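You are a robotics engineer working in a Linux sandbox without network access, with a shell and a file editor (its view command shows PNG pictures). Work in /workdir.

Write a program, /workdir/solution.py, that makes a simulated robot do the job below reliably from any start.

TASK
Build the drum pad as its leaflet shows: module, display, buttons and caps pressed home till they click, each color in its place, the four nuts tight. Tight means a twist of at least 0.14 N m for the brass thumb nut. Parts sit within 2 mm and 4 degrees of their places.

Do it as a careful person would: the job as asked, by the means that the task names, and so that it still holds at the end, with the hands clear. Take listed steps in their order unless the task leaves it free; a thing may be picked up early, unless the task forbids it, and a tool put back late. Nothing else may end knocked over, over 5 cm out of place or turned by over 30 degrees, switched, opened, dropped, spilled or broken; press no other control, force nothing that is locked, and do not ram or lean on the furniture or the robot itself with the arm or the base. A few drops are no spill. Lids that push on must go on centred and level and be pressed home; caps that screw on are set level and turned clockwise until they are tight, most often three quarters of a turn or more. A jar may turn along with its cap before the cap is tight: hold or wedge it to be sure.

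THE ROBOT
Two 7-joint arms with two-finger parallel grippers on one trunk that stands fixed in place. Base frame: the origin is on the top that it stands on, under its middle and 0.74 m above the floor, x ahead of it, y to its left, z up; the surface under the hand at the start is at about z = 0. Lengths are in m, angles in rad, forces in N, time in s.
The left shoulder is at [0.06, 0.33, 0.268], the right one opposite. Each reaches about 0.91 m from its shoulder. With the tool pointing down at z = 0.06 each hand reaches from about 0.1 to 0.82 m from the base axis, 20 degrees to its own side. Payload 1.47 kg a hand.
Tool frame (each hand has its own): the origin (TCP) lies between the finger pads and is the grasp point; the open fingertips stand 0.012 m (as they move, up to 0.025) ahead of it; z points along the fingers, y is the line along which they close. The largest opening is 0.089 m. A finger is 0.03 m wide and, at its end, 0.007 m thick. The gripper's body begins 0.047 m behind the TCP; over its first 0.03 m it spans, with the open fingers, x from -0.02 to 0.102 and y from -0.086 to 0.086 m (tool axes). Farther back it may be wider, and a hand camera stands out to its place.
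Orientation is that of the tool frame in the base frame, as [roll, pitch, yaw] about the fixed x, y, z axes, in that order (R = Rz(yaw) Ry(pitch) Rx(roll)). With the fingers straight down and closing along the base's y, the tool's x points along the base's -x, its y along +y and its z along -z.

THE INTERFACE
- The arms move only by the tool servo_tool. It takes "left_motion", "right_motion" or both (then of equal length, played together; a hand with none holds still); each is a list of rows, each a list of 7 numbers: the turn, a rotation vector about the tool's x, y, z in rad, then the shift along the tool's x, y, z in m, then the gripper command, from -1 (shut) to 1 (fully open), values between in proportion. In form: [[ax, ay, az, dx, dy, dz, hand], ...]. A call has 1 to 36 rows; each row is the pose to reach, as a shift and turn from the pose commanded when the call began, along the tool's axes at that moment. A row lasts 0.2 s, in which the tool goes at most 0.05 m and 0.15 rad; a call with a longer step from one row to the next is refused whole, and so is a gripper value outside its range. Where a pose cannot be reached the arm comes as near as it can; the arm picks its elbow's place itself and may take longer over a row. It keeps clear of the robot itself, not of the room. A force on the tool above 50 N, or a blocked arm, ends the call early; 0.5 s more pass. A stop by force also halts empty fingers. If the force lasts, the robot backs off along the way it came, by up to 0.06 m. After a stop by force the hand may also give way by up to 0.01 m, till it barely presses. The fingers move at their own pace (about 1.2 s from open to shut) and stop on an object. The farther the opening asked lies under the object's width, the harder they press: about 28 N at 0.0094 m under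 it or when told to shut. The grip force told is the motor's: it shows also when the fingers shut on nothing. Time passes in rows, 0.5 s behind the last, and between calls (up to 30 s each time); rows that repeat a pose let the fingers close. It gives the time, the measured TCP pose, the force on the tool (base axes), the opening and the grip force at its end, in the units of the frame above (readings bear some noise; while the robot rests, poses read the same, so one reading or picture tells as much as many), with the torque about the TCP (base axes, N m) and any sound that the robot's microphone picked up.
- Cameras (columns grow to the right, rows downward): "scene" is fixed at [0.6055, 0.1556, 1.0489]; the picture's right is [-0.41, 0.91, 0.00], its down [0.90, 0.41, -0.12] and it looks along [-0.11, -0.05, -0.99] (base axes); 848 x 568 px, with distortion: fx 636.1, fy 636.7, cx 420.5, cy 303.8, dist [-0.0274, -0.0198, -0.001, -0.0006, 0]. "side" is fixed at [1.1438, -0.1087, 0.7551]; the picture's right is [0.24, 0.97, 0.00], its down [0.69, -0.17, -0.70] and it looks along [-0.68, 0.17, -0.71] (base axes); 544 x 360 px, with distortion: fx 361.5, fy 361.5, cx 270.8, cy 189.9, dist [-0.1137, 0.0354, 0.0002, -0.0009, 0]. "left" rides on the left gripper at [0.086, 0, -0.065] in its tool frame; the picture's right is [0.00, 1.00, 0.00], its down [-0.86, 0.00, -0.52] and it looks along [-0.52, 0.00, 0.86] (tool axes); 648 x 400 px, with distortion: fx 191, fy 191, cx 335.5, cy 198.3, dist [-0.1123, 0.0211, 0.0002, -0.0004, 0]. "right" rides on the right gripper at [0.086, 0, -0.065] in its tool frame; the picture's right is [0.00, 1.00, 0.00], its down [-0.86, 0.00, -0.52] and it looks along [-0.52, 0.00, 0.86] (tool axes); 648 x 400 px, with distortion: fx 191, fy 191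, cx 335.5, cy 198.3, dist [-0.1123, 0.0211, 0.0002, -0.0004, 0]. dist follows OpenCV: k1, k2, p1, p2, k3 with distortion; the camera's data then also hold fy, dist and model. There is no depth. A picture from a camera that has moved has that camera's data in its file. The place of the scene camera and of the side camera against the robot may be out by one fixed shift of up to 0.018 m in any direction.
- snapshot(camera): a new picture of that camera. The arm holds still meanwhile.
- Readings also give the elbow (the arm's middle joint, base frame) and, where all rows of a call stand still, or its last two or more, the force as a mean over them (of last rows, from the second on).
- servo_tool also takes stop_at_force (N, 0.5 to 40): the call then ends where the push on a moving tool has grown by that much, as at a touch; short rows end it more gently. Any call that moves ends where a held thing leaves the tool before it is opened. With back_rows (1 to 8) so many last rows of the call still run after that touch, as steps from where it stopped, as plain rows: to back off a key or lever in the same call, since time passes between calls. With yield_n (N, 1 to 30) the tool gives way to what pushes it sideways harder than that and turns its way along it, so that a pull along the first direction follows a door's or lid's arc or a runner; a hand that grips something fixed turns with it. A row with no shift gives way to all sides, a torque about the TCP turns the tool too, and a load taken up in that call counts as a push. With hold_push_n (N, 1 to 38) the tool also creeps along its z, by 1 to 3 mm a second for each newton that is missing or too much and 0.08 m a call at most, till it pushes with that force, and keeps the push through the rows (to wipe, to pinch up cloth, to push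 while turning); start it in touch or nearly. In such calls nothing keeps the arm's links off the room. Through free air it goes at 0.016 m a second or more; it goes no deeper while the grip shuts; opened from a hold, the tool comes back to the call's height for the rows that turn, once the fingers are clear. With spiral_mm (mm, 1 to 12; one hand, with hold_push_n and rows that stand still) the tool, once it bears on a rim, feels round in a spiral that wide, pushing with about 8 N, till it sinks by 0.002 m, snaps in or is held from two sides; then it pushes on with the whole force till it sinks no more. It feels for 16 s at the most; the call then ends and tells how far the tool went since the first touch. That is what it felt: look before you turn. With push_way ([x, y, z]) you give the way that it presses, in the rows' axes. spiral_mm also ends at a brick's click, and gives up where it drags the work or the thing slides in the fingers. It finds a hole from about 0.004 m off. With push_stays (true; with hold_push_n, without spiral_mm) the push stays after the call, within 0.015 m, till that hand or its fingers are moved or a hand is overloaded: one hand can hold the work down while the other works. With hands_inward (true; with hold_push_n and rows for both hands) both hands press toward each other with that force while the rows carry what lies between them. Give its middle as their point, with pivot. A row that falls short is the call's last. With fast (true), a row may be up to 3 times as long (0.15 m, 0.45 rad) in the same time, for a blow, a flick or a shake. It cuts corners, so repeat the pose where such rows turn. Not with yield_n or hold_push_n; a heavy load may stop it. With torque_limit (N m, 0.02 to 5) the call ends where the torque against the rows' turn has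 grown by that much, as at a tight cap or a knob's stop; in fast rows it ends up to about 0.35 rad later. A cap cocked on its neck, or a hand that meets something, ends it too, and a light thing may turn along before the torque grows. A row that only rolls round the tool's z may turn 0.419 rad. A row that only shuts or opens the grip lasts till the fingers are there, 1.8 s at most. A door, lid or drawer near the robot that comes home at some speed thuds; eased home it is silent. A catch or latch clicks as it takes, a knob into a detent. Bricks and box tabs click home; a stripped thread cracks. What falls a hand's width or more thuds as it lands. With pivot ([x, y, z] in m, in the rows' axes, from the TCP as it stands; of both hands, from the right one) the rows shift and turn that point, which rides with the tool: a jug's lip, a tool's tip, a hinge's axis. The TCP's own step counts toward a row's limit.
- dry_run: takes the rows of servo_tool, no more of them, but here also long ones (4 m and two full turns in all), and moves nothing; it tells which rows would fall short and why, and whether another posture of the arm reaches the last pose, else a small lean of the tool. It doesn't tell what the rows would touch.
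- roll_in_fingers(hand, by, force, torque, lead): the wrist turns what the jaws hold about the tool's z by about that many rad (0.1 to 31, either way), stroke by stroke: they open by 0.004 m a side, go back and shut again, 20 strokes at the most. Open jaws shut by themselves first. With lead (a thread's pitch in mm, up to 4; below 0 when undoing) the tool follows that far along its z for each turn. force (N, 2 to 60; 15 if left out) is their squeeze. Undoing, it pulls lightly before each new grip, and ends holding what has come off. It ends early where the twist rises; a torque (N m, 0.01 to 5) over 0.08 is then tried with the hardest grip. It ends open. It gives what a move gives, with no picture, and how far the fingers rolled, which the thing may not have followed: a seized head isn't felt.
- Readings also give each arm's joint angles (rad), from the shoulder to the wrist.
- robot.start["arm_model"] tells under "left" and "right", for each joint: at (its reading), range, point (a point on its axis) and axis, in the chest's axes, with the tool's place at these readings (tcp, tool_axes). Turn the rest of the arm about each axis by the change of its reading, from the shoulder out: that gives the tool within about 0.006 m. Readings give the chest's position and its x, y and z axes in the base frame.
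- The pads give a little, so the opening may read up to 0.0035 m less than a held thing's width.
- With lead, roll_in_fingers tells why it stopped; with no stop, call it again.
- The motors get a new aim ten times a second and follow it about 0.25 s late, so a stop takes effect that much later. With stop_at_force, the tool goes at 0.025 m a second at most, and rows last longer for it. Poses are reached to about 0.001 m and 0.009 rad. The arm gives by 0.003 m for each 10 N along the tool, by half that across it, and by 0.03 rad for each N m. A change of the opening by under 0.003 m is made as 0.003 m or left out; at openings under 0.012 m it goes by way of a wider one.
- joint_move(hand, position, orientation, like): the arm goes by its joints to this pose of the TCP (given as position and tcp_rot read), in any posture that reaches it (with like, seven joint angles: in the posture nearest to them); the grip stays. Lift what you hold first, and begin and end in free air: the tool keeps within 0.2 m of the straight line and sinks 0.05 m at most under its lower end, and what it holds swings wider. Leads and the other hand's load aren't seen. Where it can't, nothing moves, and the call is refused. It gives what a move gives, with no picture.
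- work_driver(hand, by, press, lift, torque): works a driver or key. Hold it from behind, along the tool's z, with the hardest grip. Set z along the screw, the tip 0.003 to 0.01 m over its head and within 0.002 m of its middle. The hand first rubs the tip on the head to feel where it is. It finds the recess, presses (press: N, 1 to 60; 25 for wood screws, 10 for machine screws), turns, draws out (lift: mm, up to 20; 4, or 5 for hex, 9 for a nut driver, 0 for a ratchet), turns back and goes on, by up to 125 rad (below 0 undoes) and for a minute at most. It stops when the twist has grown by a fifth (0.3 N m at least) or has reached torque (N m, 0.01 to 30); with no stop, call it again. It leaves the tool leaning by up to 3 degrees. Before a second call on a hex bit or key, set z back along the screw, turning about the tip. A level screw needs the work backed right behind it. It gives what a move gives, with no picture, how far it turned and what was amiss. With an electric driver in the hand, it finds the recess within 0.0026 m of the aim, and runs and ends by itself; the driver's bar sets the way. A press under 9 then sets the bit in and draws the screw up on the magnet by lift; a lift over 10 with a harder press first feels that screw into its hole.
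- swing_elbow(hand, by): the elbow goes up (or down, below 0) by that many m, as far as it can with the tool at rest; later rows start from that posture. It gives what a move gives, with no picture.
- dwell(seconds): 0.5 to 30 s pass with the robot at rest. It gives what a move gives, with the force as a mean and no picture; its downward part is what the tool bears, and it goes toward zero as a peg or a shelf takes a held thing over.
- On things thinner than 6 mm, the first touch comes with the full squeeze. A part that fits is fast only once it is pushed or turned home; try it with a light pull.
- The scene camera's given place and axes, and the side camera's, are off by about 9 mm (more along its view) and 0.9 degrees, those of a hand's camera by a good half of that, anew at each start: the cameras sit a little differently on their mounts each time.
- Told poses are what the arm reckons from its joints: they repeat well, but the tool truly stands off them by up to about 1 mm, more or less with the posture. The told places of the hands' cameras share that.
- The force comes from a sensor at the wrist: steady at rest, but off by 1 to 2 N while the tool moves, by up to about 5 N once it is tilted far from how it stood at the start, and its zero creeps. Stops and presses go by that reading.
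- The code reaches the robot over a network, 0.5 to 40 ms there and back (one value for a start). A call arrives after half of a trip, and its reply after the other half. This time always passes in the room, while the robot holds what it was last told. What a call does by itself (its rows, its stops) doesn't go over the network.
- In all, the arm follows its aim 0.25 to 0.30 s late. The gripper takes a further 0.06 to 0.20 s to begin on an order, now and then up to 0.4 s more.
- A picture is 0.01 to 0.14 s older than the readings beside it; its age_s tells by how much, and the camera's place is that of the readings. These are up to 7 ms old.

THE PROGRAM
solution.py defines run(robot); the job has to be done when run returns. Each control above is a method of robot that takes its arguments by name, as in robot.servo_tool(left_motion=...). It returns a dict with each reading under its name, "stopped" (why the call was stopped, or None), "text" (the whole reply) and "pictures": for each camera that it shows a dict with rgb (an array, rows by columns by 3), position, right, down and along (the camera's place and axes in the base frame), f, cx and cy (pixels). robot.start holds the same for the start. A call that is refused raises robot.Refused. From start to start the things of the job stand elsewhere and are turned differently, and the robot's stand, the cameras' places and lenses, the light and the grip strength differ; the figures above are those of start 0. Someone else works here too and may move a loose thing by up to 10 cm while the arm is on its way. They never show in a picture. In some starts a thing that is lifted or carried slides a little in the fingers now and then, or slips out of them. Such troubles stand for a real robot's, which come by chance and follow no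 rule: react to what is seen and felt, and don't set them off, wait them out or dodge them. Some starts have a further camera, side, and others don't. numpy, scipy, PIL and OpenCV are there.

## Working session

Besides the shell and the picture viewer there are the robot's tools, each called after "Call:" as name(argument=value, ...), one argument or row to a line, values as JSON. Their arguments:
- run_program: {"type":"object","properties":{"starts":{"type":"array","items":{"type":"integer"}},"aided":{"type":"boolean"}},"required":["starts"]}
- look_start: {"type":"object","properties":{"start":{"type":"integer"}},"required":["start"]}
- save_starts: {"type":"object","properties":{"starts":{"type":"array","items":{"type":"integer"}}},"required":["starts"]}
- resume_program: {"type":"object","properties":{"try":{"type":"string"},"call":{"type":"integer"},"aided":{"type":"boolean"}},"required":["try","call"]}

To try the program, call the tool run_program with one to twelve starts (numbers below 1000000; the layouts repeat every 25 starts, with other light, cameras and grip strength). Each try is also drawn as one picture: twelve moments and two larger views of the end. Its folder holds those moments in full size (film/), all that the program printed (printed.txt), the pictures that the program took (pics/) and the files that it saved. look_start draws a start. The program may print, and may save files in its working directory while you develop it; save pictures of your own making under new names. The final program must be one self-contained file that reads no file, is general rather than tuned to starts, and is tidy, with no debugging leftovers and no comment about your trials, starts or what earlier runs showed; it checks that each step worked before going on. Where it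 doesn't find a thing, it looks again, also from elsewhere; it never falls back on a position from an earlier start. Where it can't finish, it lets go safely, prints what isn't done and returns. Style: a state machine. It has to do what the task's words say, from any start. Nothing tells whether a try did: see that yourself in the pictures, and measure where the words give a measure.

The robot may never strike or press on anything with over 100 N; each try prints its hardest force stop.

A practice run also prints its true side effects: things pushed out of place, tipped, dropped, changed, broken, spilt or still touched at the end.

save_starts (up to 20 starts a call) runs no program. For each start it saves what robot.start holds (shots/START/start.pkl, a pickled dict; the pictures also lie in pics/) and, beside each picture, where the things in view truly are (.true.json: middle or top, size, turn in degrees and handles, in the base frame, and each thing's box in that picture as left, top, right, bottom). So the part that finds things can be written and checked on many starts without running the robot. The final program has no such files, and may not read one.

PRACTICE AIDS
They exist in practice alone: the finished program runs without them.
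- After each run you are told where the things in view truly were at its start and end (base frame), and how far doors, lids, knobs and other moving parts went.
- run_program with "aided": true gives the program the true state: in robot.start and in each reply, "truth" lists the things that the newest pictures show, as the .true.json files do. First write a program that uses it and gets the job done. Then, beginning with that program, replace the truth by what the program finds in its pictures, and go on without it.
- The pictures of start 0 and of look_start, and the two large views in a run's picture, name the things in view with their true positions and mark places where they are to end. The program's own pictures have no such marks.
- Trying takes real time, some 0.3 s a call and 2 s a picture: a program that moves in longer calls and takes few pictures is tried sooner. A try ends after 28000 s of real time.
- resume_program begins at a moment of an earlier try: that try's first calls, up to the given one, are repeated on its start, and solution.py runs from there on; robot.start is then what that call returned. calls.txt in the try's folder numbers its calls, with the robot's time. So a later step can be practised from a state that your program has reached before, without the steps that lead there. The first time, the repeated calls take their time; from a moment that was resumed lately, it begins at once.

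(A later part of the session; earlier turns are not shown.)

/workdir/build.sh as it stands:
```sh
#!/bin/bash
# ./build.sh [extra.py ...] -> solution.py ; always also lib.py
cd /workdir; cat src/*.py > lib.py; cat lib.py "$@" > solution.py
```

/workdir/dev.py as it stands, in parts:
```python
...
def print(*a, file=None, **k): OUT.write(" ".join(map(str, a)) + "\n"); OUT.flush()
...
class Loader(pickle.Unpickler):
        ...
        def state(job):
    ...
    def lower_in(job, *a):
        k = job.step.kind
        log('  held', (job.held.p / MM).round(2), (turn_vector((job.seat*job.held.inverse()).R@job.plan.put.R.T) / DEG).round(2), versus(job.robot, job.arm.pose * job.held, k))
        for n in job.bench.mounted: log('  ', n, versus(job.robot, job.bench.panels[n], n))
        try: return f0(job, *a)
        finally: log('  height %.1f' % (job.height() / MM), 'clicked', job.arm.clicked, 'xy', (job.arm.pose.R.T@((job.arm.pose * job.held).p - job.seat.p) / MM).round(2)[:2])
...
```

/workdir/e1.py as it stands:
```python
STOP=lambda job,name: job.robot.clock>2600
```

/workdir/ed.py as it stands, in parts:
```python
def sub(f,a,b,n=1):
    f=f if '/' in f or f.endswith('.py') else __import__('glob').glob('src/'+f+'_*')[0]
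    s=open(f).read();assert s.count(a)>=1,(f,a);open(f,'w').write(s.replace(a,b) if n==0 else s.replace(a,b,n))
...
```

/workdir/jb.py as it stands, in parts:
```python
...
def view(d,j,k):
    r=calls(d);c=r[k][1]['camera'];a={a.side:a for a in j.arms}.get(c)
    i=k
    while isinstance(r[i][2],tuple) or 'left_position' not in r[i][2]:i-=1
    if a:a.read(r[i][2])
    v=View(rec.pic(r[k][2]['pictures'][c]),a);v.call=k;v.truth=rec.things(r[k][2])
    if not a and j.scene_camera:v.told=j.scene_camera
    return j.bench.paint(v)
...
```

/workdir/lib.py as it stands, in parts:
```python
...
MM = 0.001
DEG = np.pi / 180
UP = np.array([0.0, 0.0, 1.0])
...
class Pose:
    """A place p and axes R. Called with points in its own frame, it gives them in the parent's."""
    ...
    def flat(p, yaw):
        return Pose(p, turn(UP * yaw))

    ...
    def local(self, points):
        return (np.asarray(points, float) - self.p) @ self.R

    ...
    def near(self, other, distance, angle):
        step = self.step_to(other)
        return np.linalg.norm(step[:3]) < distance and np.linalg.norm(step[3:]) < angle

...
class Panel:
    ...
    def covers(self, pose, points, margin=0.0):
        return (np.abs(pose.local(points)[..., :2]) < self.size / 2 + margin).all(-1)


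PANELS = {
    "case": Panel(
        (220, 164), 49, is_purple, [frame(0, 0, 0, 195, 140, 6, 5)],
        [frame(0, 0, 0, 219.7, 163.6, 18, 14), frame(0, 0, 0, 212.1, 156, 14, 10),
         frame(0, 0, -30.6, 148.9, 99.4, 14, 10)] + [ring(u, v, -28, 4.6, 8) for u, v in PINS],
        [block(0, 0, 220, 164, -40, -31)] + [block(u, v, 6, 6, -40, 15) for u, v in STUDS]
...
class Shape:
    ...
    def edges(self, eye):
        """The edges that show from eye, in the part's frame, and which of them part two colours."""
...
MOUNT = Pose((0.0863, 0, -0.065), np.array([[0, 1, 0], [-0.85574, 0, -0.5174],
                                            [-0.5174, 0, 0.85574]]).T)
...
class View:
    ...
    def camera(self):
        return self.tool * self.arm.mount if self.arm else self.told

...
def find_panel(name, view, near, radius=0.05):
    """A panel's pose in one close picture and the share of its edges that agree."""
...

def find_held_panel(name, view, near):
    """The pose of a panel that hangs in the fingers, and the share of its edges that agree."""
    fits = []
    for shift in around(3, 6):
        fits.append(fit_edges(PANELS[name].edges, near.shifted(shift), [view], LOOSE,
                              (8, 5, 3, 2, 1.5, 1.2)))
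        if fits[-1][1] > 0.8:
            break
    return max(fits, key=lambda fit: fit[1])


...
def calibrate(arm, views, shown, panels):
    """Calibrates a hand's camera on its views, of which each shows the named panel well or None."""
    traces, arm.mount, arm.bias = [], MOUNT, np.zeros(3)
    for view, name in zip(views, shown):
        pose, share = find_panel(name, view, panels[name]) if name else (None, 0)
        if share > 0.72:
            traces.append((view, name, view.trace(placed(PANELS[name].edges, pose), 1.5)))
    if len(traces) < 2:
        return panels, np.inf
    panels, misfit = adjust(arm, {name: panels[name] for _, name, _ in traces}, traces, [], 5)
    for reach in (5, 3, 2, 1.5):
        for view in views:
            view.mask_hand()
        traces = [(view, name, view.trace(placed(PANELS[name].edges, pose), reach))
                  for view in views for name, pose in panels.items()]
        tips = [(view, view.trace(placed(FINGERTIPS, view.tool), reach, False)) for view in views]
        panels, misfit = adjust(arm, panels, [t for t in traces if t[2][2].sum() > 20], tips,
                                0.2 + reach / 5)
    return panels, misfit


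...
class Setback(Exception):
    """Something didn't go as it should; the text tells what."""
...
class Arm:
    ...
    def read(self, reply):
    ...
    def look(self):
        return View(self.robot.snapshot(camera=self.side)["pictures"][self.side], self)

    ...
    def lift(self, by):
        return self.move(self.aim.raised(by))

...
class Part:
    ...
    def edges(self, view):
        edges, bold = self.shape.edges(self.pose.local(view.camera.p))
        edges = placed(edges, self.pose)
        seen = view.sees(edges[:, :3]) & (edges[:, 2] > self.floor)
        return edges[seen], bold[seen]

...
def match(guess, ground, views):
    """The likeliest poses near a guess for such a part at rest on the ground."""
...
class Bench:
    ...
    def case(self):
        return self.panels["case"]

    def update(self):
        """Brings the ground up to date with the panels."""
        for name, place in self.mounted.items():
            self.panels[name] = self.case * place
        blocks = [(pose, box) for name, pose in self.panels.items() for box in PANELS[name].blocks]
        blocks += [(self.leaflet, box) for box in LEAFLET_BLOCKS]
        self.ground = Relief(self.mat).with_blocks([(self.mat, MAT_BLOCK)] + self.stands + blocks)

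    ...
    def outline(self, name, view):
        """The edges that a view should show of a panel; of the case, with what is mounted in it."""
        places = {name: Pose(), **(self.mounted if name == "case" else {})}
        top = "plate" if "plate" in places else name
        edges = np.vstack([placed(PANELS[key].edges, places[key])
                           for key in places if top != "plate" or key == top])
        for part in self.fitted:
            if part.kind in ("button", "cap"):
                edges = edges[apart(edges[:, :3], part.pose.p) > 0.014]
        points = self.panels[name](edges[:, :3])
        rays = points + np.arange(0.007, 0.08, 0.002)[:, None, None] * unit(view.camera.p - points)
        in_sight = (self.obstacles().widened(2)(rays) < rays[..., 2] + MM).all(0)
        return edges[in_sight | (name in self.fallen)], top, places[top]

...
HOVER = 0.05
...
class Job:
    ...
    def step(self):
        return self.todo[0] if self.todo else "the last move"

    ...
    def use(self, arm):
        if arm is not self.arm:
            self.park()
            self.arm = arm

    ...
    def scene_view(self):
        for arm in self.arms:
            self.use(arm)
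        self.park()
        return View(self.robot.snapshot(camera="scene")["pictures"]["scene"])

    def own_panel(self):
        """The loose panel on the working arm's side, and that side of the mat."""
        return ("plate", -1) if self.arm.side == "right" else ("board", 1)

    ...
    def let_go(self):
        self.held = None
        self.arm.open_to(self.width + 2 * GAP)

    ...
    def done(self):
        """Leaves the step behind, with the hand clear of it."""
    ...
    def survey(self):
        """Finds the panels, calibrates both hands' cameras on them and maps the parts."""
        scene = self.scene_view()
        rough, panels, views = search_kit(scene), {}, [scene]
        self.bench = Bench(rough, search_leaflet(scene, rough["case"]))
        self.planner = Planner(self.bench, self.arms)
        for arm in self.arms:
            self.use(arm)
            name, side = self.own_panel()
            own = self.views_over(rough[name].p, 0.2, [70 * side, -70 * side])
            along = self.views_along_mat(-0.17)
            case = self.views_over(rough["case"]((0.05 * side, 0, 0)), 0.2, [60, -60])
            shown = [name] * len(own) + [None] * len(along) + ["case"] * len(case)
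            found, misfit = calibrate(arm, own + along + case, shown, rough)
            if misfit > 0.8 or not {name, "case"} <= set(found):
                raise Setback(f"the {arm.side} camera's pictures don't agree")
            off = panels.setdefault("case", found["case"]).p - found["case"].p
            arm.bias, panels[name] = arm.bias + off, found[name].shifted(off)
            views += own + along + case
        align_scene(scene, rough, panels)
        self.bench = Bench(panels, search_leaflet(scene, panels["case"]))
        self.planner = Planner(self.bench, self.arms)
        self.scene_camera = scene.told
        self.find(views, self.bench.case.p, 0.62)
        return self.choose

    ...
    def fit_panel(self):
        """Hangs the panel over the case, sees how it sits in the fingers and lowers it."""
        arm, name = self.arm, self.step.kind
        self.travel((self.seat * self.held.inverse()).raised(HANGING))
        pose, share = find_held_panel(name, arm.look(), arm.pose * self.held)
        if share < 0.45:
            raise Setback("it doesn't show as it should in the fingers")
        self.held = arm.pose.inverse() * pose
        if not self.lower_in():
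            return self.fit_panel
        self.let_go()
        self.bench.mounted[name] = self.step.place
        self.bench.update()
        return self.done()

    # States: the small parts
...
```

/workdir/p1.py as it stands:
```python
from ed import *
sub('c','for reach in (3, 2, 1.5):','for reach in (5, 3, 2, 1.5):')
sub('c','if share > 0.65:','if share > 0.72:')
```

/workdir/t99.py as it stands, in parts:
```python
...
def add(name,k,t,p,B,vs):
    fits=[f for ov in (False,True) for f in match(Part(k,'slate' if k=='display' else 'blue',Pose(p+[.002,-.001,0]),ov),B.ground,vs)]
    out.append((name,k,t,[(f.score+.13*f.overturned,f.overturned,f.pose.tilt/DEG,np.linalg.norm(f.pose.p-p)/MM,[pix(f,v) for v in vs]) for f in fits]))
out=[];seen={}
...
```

```bash
cd /workdir && cat > t122.py <<'E'
import glob,re,collections,numpy as np
R=collections.defaultdict(list)
for d in sorted(glob.glob('runs/0[23][0-9]_start*')):
    try:L=open(d+'/out.txt').read().splitlines()
    except:continue
    if int(d[5:8])<28:continue
    st=None;sh=[]
    for l in L+['STATE # 0 end a b c']:
        if l.startswith('STATE'):
            if st and sh:R[st].append((max(sh),d[5:],n))
            w=l.split();st=(w[3],w[5] if w[3]!='fit_part' else ('early' if 'module' in l or 'display' in l else 'late')) if w[3] in('fit_panel','fit_part') else None;sh=[];n=w[1]
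        m=re.match(r'  fit_edges n(\d+) share (\S+)',l)
        if m:sh.append(float(m[2]))
for k in R:
    A=sorted(R[k]);print(k,len(A),np.percentile([a[0] for a in A],[5,25,50,90]).round(2),A[:8])
E
python3 t122.py; grep -n -A22 "fit_panel the plate" runs/034_start250/out.txt | cut -c1-170 | head -60
```

```text
('fit_panel', 'board') 66 [0.92 0.94 0.96 0.98] [(0.88, '030_start127', '#49'), (0.89, '032_start52', '#55'), (0.91, '030_start218', '#43'), (0.92, '028_start127', '#49'), (0.92, '029_start59', '#112'), (0.92, '033_start50', '#42'), (0.92, '033_start60', '#41'), (0.93, '029_start50', '#101')]
('fit_part', 'early') 92 [0.74 0.79 0.81 0.83] [(0.68, '033_start54', '#179'), (0.7, '028_start102', '#147'), (0.71, '028_start127', '#70'), (0.73, '030_start127', '#85'), (0.73, '032_start63', '#139'), (0.74, '028_start111', '#69'), (0.74, '028_start127', '#128'), (0.76, '028_start113', '#110')]
('fit_panel', 'plate') 44 [0.36 0.88 0.9  0.94] [(0.35, '028_start106', '#252'), (0.35, '028_start106', '#274'), (0.36, '034_start250', '#235'), (0.38, '034_start219', '#120'), (0.42, '028_start106', '#236'), (0.66, '034_start223', '#153'), (0.67, '034_start250', '#169'), (0.69, '034_start250', '#251')]
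('fit_part', 'late') 469 [0.69 0.86 0.91 0.97] [(0.24, '034_start250', '#360'), (0.27, '034_start250', '#312'), (0.29, '034_start250', '#293'), (0.29, '034_start250', '#376'), (0.29, '034_start250', '#392'), (0.3, '034_start250', '#328'), (0.3, '034_start250', '#424'), (0.32, '034_start250', '#344')]
262:STATE #169 240.8 fit_panel the plate wall 565
263-     #170 247.2 r servo n29 [426.4 -12.5 101.6] w23.6 F [0.0, -0.3, -2.2] Tz 0.01 q3 0.103  
264-     #171 look right
265-  fit_edges n212 share 0.64 [ 0.36  0.26  0.79  0.11  0.04 -0.33]
266-  fit_edges n212 share 0.67 [-2.12 -1.27  0.79  0.12  0.03 -0.22]
267-  fit_edges n212 share 0.65 [ 0.31 -2.68  0.78  0.13 -0.01 -0.33]
268-  fit_edges n212 share 0.63 [ 2.94 -1.27  0.75  0.16 -0.01 -0.34]
269-  fit_edges n212 share 0.67 [ 2.87  1.7   0.73  0.18 -0.04 -0.36]
270-  fit_edges n212 share 0.66 [ 0.32  3.19  0.71  0.21 -0.05 -0.36]
271-  fit_edges n212 share 0.63 [-2.27  1.73  0.72  0.19 -0.05 -0.36]
272-  held [-0.66  0.05 24.2 ] [ 0.01 -0.28  0.36] 
273-   board ERR [ -0.25   0.64 -20.  ] tilt 0.0/0 yaw 0.22
274-     #172 248.1 r servo n1 [426.3 -12.2 102.3] w23.6 F [0.0, -0.2, -1.9] Tz 0.01 q3 0.105  
275-     #173 248.8 r servo n1 [426.  -12.6  98.5] w23.6 F [0.2, -0.4, -2.1] Tz 0.01 q3 0.105 {'stop_at_force': 5} 
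276-     #174 249.6 r servo n1 [426.3 -11.6  97.8] w23.6 F [0.3, -0.3, -1.9] Tz 0.0 q3 0.105  
277-     #175 250.3 r servo n1 [426.2 -12.   97.1] w23.6 F [0.1, -0.5, -2.0] Tz 0.0 q3 0.105  
278-     #176 252.3 r servo n8 [425.5 -12.5  81.9] w23.6 F [0.1, -0.8, 0.5] Tz -0.07 q3 0.105 {'stop_at_force': 4} {'stopped': 'stopped in row 7: F was asked; the command
279-     #177 253.0 r servo n1 [425.6 -12.4  81.8] w23.6 F [-0.4, -0.9, 2.0] Tz 0.07 q3 0.105  
280-     #178 253.8 r servo n1 [425.7 -12.3  81.8] w23.6 F [-1.1, -1.9, 4.5] Tz -0.03 q3 0.105  
281-     #179 254.5 r servo n1 [425.7 -12.2  81.8] w23.6 F [-1.3, -0.7, 5.6] Tz 0.08 q3 0.105  
282-     #180 255.2 r servo n1 [425.6 -12.4  81.9] w23.6 F [-0.2, -0.8, 0.2] Tz -0.08 q3 0.105  
283-  pressed calls 5 over floor 7.9 False
284-     #181 255.9 r servo n1 [425.5 -12.7  97.4] w23.6 F [-0.1, -0.6, -2.2] Tz 0.0 q3 0.108  
--
346:STATE #235 303.6 fit_panel the plate wall 748
347-     #236 304.6 r servo n2 [425.3 -12.6 101.6] w23.6 F [0.2, -0.5, -2.0] Tz 0.0 q3 0.126  
348-     #237 look right
349-  fit_edges n212 share 0.34 [-0.19 -0.41  0.16  0.86 -0.74 -0.25]
350-  fit_edges n212 share 0.34 [-0.25 -0.53 -0.12  1.16 -0.71 -0.13]
351-  fit_edges n212 share 0.31 [ 0.46 -1.19  0.52  1.3  -0.7   0.23]
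352-  fit_edges n212 share 0.28 [ 0.45 -1.45 -0.77  1.19 -0.12 -0.26]
353-  fit_edges n212 share 0.35 [ 1.59  1.13  0.38  0.09 -0.74  0.48]
354-  fit_edges n212 share 0.31 [-0.47  2.37  0.1   1.04 -0.81 -0.31]
355-  fit_edges n212 share 0.36 [-0.69  2.28  0.32  0.7  -0.76 -0.17]
356-SETBACK the plate it doesn't show as it should in the fingers
357-Setback with the plate: it doesn't show as it should in the fingers.
358-STATE #237 304.6 recover the plate wall 751
359-     #238 305.7 r servo n2 [425.4 -12.6 101.7] w23.6 F [0.1, -0.4, -1.7] Tz 0.01 q3 0.126  
360-     #239 306.6 r servo n2 [424.7 -12.8 159.4] w23.6 F [-0.4, -0.4, -3.2] Tz 0.01 q3 0.134  
361-STATE #239 306.6 put_back the plate wall 754
362-     #240 312.4 r servo n26 [ 654.3 -209.    99.5] w23.6 F [0.2, 0.9, -0.3] Tz -0.01 q3 -0.363  
363-     #241 314.9 r servo n10 [ 654.  -209.3   53.2] w23.6 F [0.1, 0.8, -0.6] Tz -0.02 q3 -0.312 {'stop_at_force': 4} 
364-     #242 316.2 r servo n4 [ 654.4 -209.3   52. ] w23.6 F [-0.2, 0.7, 0.3] Tz -0.02 q3 -0.311 {'stop_at_force': 4} {'stopped': 'stopped in row 4: F was asked; the com
365-     #243 317.1 r servo n1 [ 654.5 -209.2   52.1] w31.9 F [0.2, 0.9, 0.7] Tz -0.02 q3 -0.311  
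366-     #244 318.2 r servo n2 [ 654.3 -209.4  102.7] w31.9 F [-0.1, 0.9, 0.8] Tz -0.02 q3 -0.367  
367-STATE #244 318.2 take_panel the plate wall 776
368-     #245 322.0 r servo n16 [426.4 -11.  103.8] w31.9 F [0.0, -0.4, -0.8] Tz 0.0 q3 0.194  
--
377:STATE #251 331.0 fit_panel the plate wall 791
378-     #252 337.4 r servo n29 [426.  -11.  103.2] w23.6 F [0.5, -0.4, -2.3] Tz -0.01 q3 0.188  
379-     #253 look right
380-  fit_edges n212 share 0.66 [ 0.61  0.31  0.39  0.45 -0.3   0.08]
381-  fit_edges n212 share 0.39 [ 0.6  -0.59  0.71  1.09 -0.28  0.71]
382-  fit_edges n212 share 0.66 [ 0.64 -2.64  0.43  0.43 -0.28  0.08]
383-  fit_edges n212 share 0.67 [ 3.21 -1.18  0.4   0.45 -0.29  0.08]
384-  fit_edges n212 share 0.69 [ 3.2   1.82  0.39  0.45 -0.31  0.09]
385-  fit_edges n212 share 0.67 [ 0.6   3.32  0.4   0.44 -0.3   0.08]
386-  fit_edges n212 share 0.67 [-1.99  1.82  0.39  0.45 -0.3   0.08]
387-  held [-0.2   0.2  24.32] [-0.31  0.01 -0.08] 
388-   board ERR [ -0.25   0.68 -20.  ] tilt 0.0/0 yaw 0.14
```

```bash
cd /workdir && cat t115.py t116.py; ./sm 34 219 223 | cut -c1-200 | head -50; grep -n -A12 "STATE #153 " runs/034_start223/out.txt | cut -c1-150;  grep -n -B3 -A12 "STATE #120 " runs/034_start219/out.txt | cut -c1-150
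```

```text
from t76 import *
import lib,glob
src=open('src/c_view.py').read();src=src[src.index('def calibrate'):]
VAR={'now':(3,2,1.5),'b':(5,3,2,1.5),'c':(6,4,3,2,1.5,1.5)}
F={}
for k,v in VAR.items():
    exec(src.replace('(3, 2, 1.5)',str(v)),lib.__dict__);F[k]=lib.calibrate
fp=lib.find_panel;C={}
def cached(n,v,near):
    if v.call not in C:C[v.call]=fp(n,v,near)
    return C[v.call]
lib.find_panel=cached
seen=set();L=[];R={}
for d in sorted(glob.glob('runs/0[23]*_start*')+glob.glob('runs/019_start*')):
    s=int(d.split('start')[1])
    if s in seen or not os.path.exists(d+'/st/0_survey.pkl'):continue
    seen.add(s);L.append(d)
def load(d):
    f=open(d+'/rec.pkl','rb');o=[]
    for _ in range(60):
        try:o.append(pickle.load(f))
        except Exception:break
    return o
rec.load=load
for d in L[int(sys.argv[1])::2]:
    arms,V,r=rec.views(d,60);C.clear();sc=[v for v in V if v.name=='scene'][0];rough=lib.search_kit(sc)
    for side,name in(('right','plate'),('left','board')):
        W=[v for v in V if v.name==side][:7];t=[t for v in W for t in v.truth if name in t['name']]
        if len(W)<7 or not t:continue
        for k in F:
            f,m=F[k](arms[side],W,[name]*2+[None]*3+['case']*2,rough)
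            R.setdefault((d[5:],side),{})[k]=(m,wrap(f[name].yaw-t[0]['yaw']*DEG)/DEG,apart(f[name].p,np.array(t[0]['centre']))/MM,min(x[1] for x in C.values()))
    pickle.dump(R,open('o115_%s.pkl'%sys.argv[1],'wb'))
import pickle,numpy as np
R={};[R.update(pickle.load(open('o115_%d.pkl'%k,'rb'))) for k in(0,1)];print(len(R))
for k in next(iter(R.values())):
    A=np.array([R[x][k] for x in R]);A[:,1]=abs(A[:,1]);print(k,'misfit',np.percentile(A[:,0],[50,90,98,100]).round(2),'yaw',np.percentile(A[:,1],[50,90,98,100]).round(2),'pos',np.percentile(A[:,2],[50,90,98,100]).round(2),'least share',np.percentile(A[:,3],[0,2,10]).round(2))
for x in R:
    if max(v[0] for v in R[x].values())>.68 or max(abs(v[1]) for v in R[x].values())>.45:print(x,{k:np.round(v[:3],2).tolist() for k,v in R[x].items()})
== runs/034_start219 Not done: the yellow cap at (-38, 52), the green cap at (38, 52), the  | END 1585.3 real 3306 rss 369 3
#122 fit_panel plate: it doesn't show as it should in the fingers
  #157 {'stopped': 'stopped in row 6: the held thing left the tool; the commanded pose is now the measured '}
#157 fit_part brass nut(-100,-72): it left the fingers
#160 search brass nut(-100,-72)
#608 search white button(-24,-50)
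#773 fit_part red cap(-72,52): it has given way in the fingers
#802 fit_part red cap(-72,52): it has given way in the fingers
#857 fit_part yellow cap(-38,52): it has given way in the fingers
#888 fit_part yellow cap(-38,52): it has given way in the fingers
#913 fit_part yellow cap(-38,52): it has given way in the fingers
#941 fit_part yellow cap(-38,52): it has given way in the fingers
#966 fit_part yellow cap(-38,52): it has given way in the fingers
#991 fit_part yellow cap(-38,52): it has given way in the fingers
#1017 fit_part yellow cap(-38,52): it has given way in the fingers
#1043 fit_part yellow cap(-38,52): it has given way in the fingers
#1069 fit_part yellow cap(-38,52): it has given way in the fingers
== runs/034_start223 Not done: the red cap at (-72, 52), the yellow cap at (-38, 52), the g | END 1887.2 real 3808 rss 365 4
#17 survey board: the right camera's pictures don't agree
#83 fit_part blue module(-54,19): it doesn't sit in the fingers as it should
  #174 {'stopped': 'stopped in row 6: the held thing left the tool; the commanded pose is now the measured '}
#174 fit_part brass nut(-100,-72): it left the fingers
#177 search brass nut(-100,-72)
#298 take_part brass nut(100,72): the fingers didn't close on it as they should
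#421 hops 4 brass nut(100,-72)
  #476 {'stopped': 'stopped in row 4: the held thing left the tool; the commanded pose is now the measured o'}
#476 set_down brass nut(-100,72): it left the fingers
#479 search brass nut(-100,72)
  #676 {'stopped': 'stopped in row 7: the held thing left the tool; the commanded pose is now the measured '}
#676 fit_part yellow button(-24,-8): it left the fingers
#679 search yellow button(-24,-8)
#1018 hops 2 blue button(72,-50)
#1043 fit_part red cap(-72,52): it has given way in the fingers
#1074 fit_part red cap(-72,52): it has given way in the fingers
#1100 fit_part red cap(-72,52): it has given way in the fingers
#1126 fit_part red cap(-72,52): it has given way in the fingers
#1155 fit_part red cap(-72,52): it has given way in the fingers
#1182 fit_part red cap(-72,52): it has given way in the fingers
#1209 fit_part red cap(-72,52): it has given way in the fingers
#1234 fit_part red cap(-72,52): it has given way in the fingers
#1259 fit_part red cap(-72,52): it has given way in the fingers
228:STATE #153 241.9 fit_panel the plate wall 607
229-     #154 245.9 r servo n17 [ 493.9 -108.7  101.7] w23.5 F [0.1, -0.3, -1.3] Tz -0.01 q3 0.202  
230-     #155 look right
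231-  fit_edges n212 share 0.31 [ 0.08 -0.44 -1.72  0.14 -0.9   0.18]
232-  fit_edges n212 share 0.43 [-1.39 -1.53 -1.7  -0.02  0.13  0.23]
233-  fit_edges n212 share 0.31 [ 0.42 -2.35 -0.44  0.46 -1.26  0.43]
234-  fit_edges n212 share 0.66 [ 2.8  -1.43 -1.64 -0.09 -4.3   0.27]
235-  fit_edges n212 share 0.54 [ 2.24  1.37 -1.07 -0.23 -3.02  0.37]
236-  fit_edges n212 share 0.34 [ 0.84  2.01 -1.04  0.01 -2.11 -0.58]
237-  fit_edges n212 share 0.38 [-1.65  0.94 -2.61 -0.66 -2.6  -0.07]
238-  held [-0.12 -0.07 26.34] [ 0.16  4.27 -0.27] ERR [-0.57  1.35  2.89] tilt 4.1/4 yaw 0.49
239-   board ERR [  0.96   1.04 -20.  ] tilt 0.0/0 yaw 0.17
240-     #156 246.8 r servo n1 [ 495.3 -109.3  102. ] w23.5 F [0.3, -0.5, -1.6] Tz 0.0 q3 0.204  
170-     #118 186.5 r servo n2 [ 471.8 -310.   100.2] w31.7 F [-0.8, -0.3, 0.6] Tz -0.01 q3 0.035  
171-     #119 189.0 r servo n10 [ 471.1 -310.2   50.3] w31.7 F [-0.6, -0.5, 0.6] Tz -0.03 q3 0.033 {'stop_at_force': 6} 
172-     #120 190.2 r servo n1 [ 471.  -310.1   50.4] w23.8 F [-0.6, -0.3, 0.9] Tz -0.02 q3 0.033  
173:STATE #120 190.2 fit_panel the plate wall 456
174-     #121 194.2 r servo n17 [491.6 -10.1 103.1] w23.8 F [-0.5, -0.2, -0.5] Tz 0.0 q3 0.225  
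175-     #122 look right
176-  fit_edges n212 share 0.33 [-0.22  0.   -1.52 -0.2  -1.1   0.62]
177-  fit_edges n212 share 0.34 [ 0.9  -0.1  -0.9  -0.42 -1.05  0.24]
178-  fit_edges n212 share 0.38 [ 0.38 -2.31 -0.56  0.5  -2.08  0.82]
179-  fit_edges n212 share 0.38 [ 1.38 -1.25 -1.64 -0.09 -3.95  0.09]
180-  fit_edges n212 share 0.34 [ 0.96  0.64 -1.49 -0.15 -3.09  0.08]
181-  fit_edges n212 share 0.30 [-0.8   2.78 -1.4  -0.08 -0.75 -0.16]
182-  fit_edges n212 share 0.30 [ 0.18  0.78 -0.58 -0.31 -0.33  0.84]
183-SETBACK the plate it doesn't show as it should in the fingers
184-Setback with the plate: it doesn't show as it should in the fingers.
185-STATE #122 194.2 recover the plate wall 464
```

```bash
cd /workdir && cat ed.py && cp -r src src_c14a && cat > /tmp/p.py <<'E'
from ed import *
sub('f','''        """The edges that a view should show of a panel; of the case, with what is mounted in it."""
''','''        """The edges that a view should show of a panel; of the case, with what is mounted in it.

        Where a side of the mounted plate faces the camera, its lower edge is the one that shows.
        """
''')
sub('f','''        for part in self.fitted:
            if part.kind in ("button", "cap"):
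''','''        if "plate" in self.mounted:
            to_eye = self.case.local(view.camera.p) - edges[:, :3]
            facing = (np.cross(edges[:, 3:], UP) * to_eye).sum(1) > 0
            edges[facing & ~PANELS[top].covers(Pose(), edges[:, :3], -2 * MM), 2] -= 4 * MM
        for part in self.fitted:
            if part.kind in ("button", "cap"):
''')
sub('c','''def find_held_panel(name, view, near):
    """The pose of a panel that hangs in the fingers, and the share of its edges that agree."""
''','''def right_way_round(name, views, near):
    """A panel's rough pose, or that pose turned half round if the close views show it so."""
    return max(near, near * Pose.flat((0, 0, 0), np.pi),
               key=lambda way: sum(find_panel(name, view, way)[1] for view in views))


def find_held_panel(name, view, near):
    """The pose of a panel in or under the fingers, and the share of its edges that agree."""
''')
sub('c','''    traces, arm.mount, arm.bias = [], MOUNT, np.zeros(3)
''','''    traces = []
''')
sub('h','''            shown = [name] * len(own) + [None] * len(along) + ["case"] * len(case)
''','''            shown = [name] * len(own) + [None] * len(along) + ["case"] * len(case)
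            rough[name] = right_way_round(name, own, rough[name])
''')
sub('h','''            self.use(arm)
            name, side = self.own_panel()
''','''            self.use(arm)
            arm.mount, arm.bias = MOUNT, np.zeros(3)
            name, side = self.own_panel()
''')
sub('h','''        if not self.lower_in():
            return self.fit_panel
        self.let_go()
        self.bench.mounted[name] = self.step.place
        self.bench.update()
        return self.done()
''','''        return self.check_panel if self.lower_in() else self.fit_panel

    def check_panel(self):
        """Lets the panel go and looks from above whether it lies in its seat."""
        name, bench = self.step.kind, self.bench
        self.let_go()
        self.arm.lift(HOVER)
        pose, share = find_held_panel(name, self.arm.look(), self.seat)
        if share < 0.5 or not pose.near(self.seat, 5 * MM, 3 * DEG):
            bench.panels[name] = pose
            bench.fallen.add(name)
            bench.update()
            raise Setback("it doesn't lie in its seat")
        bench.mounted[name] = self.step.place
        bench.update()
        return self.done()
''')
E
python3 /tmp/p.py 2>&1 || (cp /tmp/p.py p1.py && python3 p1.py); grep -n "fallen" src/*.py; ./build.sh dev.py e1.py; awk 'length>100' src/*.py
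```

```text
def sub(f,a,b,n=1):
    f=f if '/' in f or f.endswith('.py') else __import__('glob').glob('src/'+f+'_*')[0]
    s=open(f).read();assert s.count(a)>=1,(f,a);open(f,'w').write(s.replace(a,b) if n==0 else s.replace(a,b,n))
def between(f,a,b,new):
    f=f if '/' in f or f.endswith('.py') else __import__('glob').glob('src/'+f+'_*')[0]
    s=open(f).read();i=s.index(a);j=s.index(b,i+1);open(f,'w').write(s[:i]+new+s[j:])
src/c_view.py:205:def find_fallen_panel(name, views, near):
src/f_bench.py:101:        self.loose, self.fitted, self.mounted, self.fallen = [], [], {}, set()
src/f_bench.py:139:        return edges[in_sight | (name in self.fallen)], top, places[top]
src/f_bench.py:144:        fallen = name in self.fallen
src/f_bench.py:145:        freedom = ADRIFT if fallen else freedom
src/f_bench.py:146:        pose, share = fit_edges(edges, old, [view], freedom, (8, 5) * fallen + (4, 2.5, 1.5, 1.2))
src/f_bench.py:156:        self.panels[name] = pose if fallen else Pose.flat(point, pose.yaw) * Pose(np.negative(spot))
src/f_bench.py:161:        """Finds roughly where a panel has fallen, in the scene camera's picture."""
src/f_bench.py:164:        self.fallen.add(name)
src/f_bench.py:167:    def measure_fallen(self, name, views):
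src/f_bench.py:168:        pose, share = find_fallen_panel(name, views, self.panels[name]) if views else (None, 0)
src/f_bench.py:177:        return name in self.fallen and PANELS["case"].covers(self.case, points, 0.01).any()
src/h_job.py:249:            self.bench.measure_fallen(self.step.kind, self.views_over(point, 0.26, [60, -60]))
src/h_job.py:294:        One that has fallen onto the case goes back to its stand first.
src/h_job.py:340:            bench.fallen.add(name)
```

```bash
cd /workdir
echo "STOP=lambda job,name: job.robot.clock>900 or job.step.kind=='nut'" > e5.py && ./build.sh dev.py e5.py && python3 -c "import ast;ast.parse(open('solution.py').read())"
```

```text
(no output)
```

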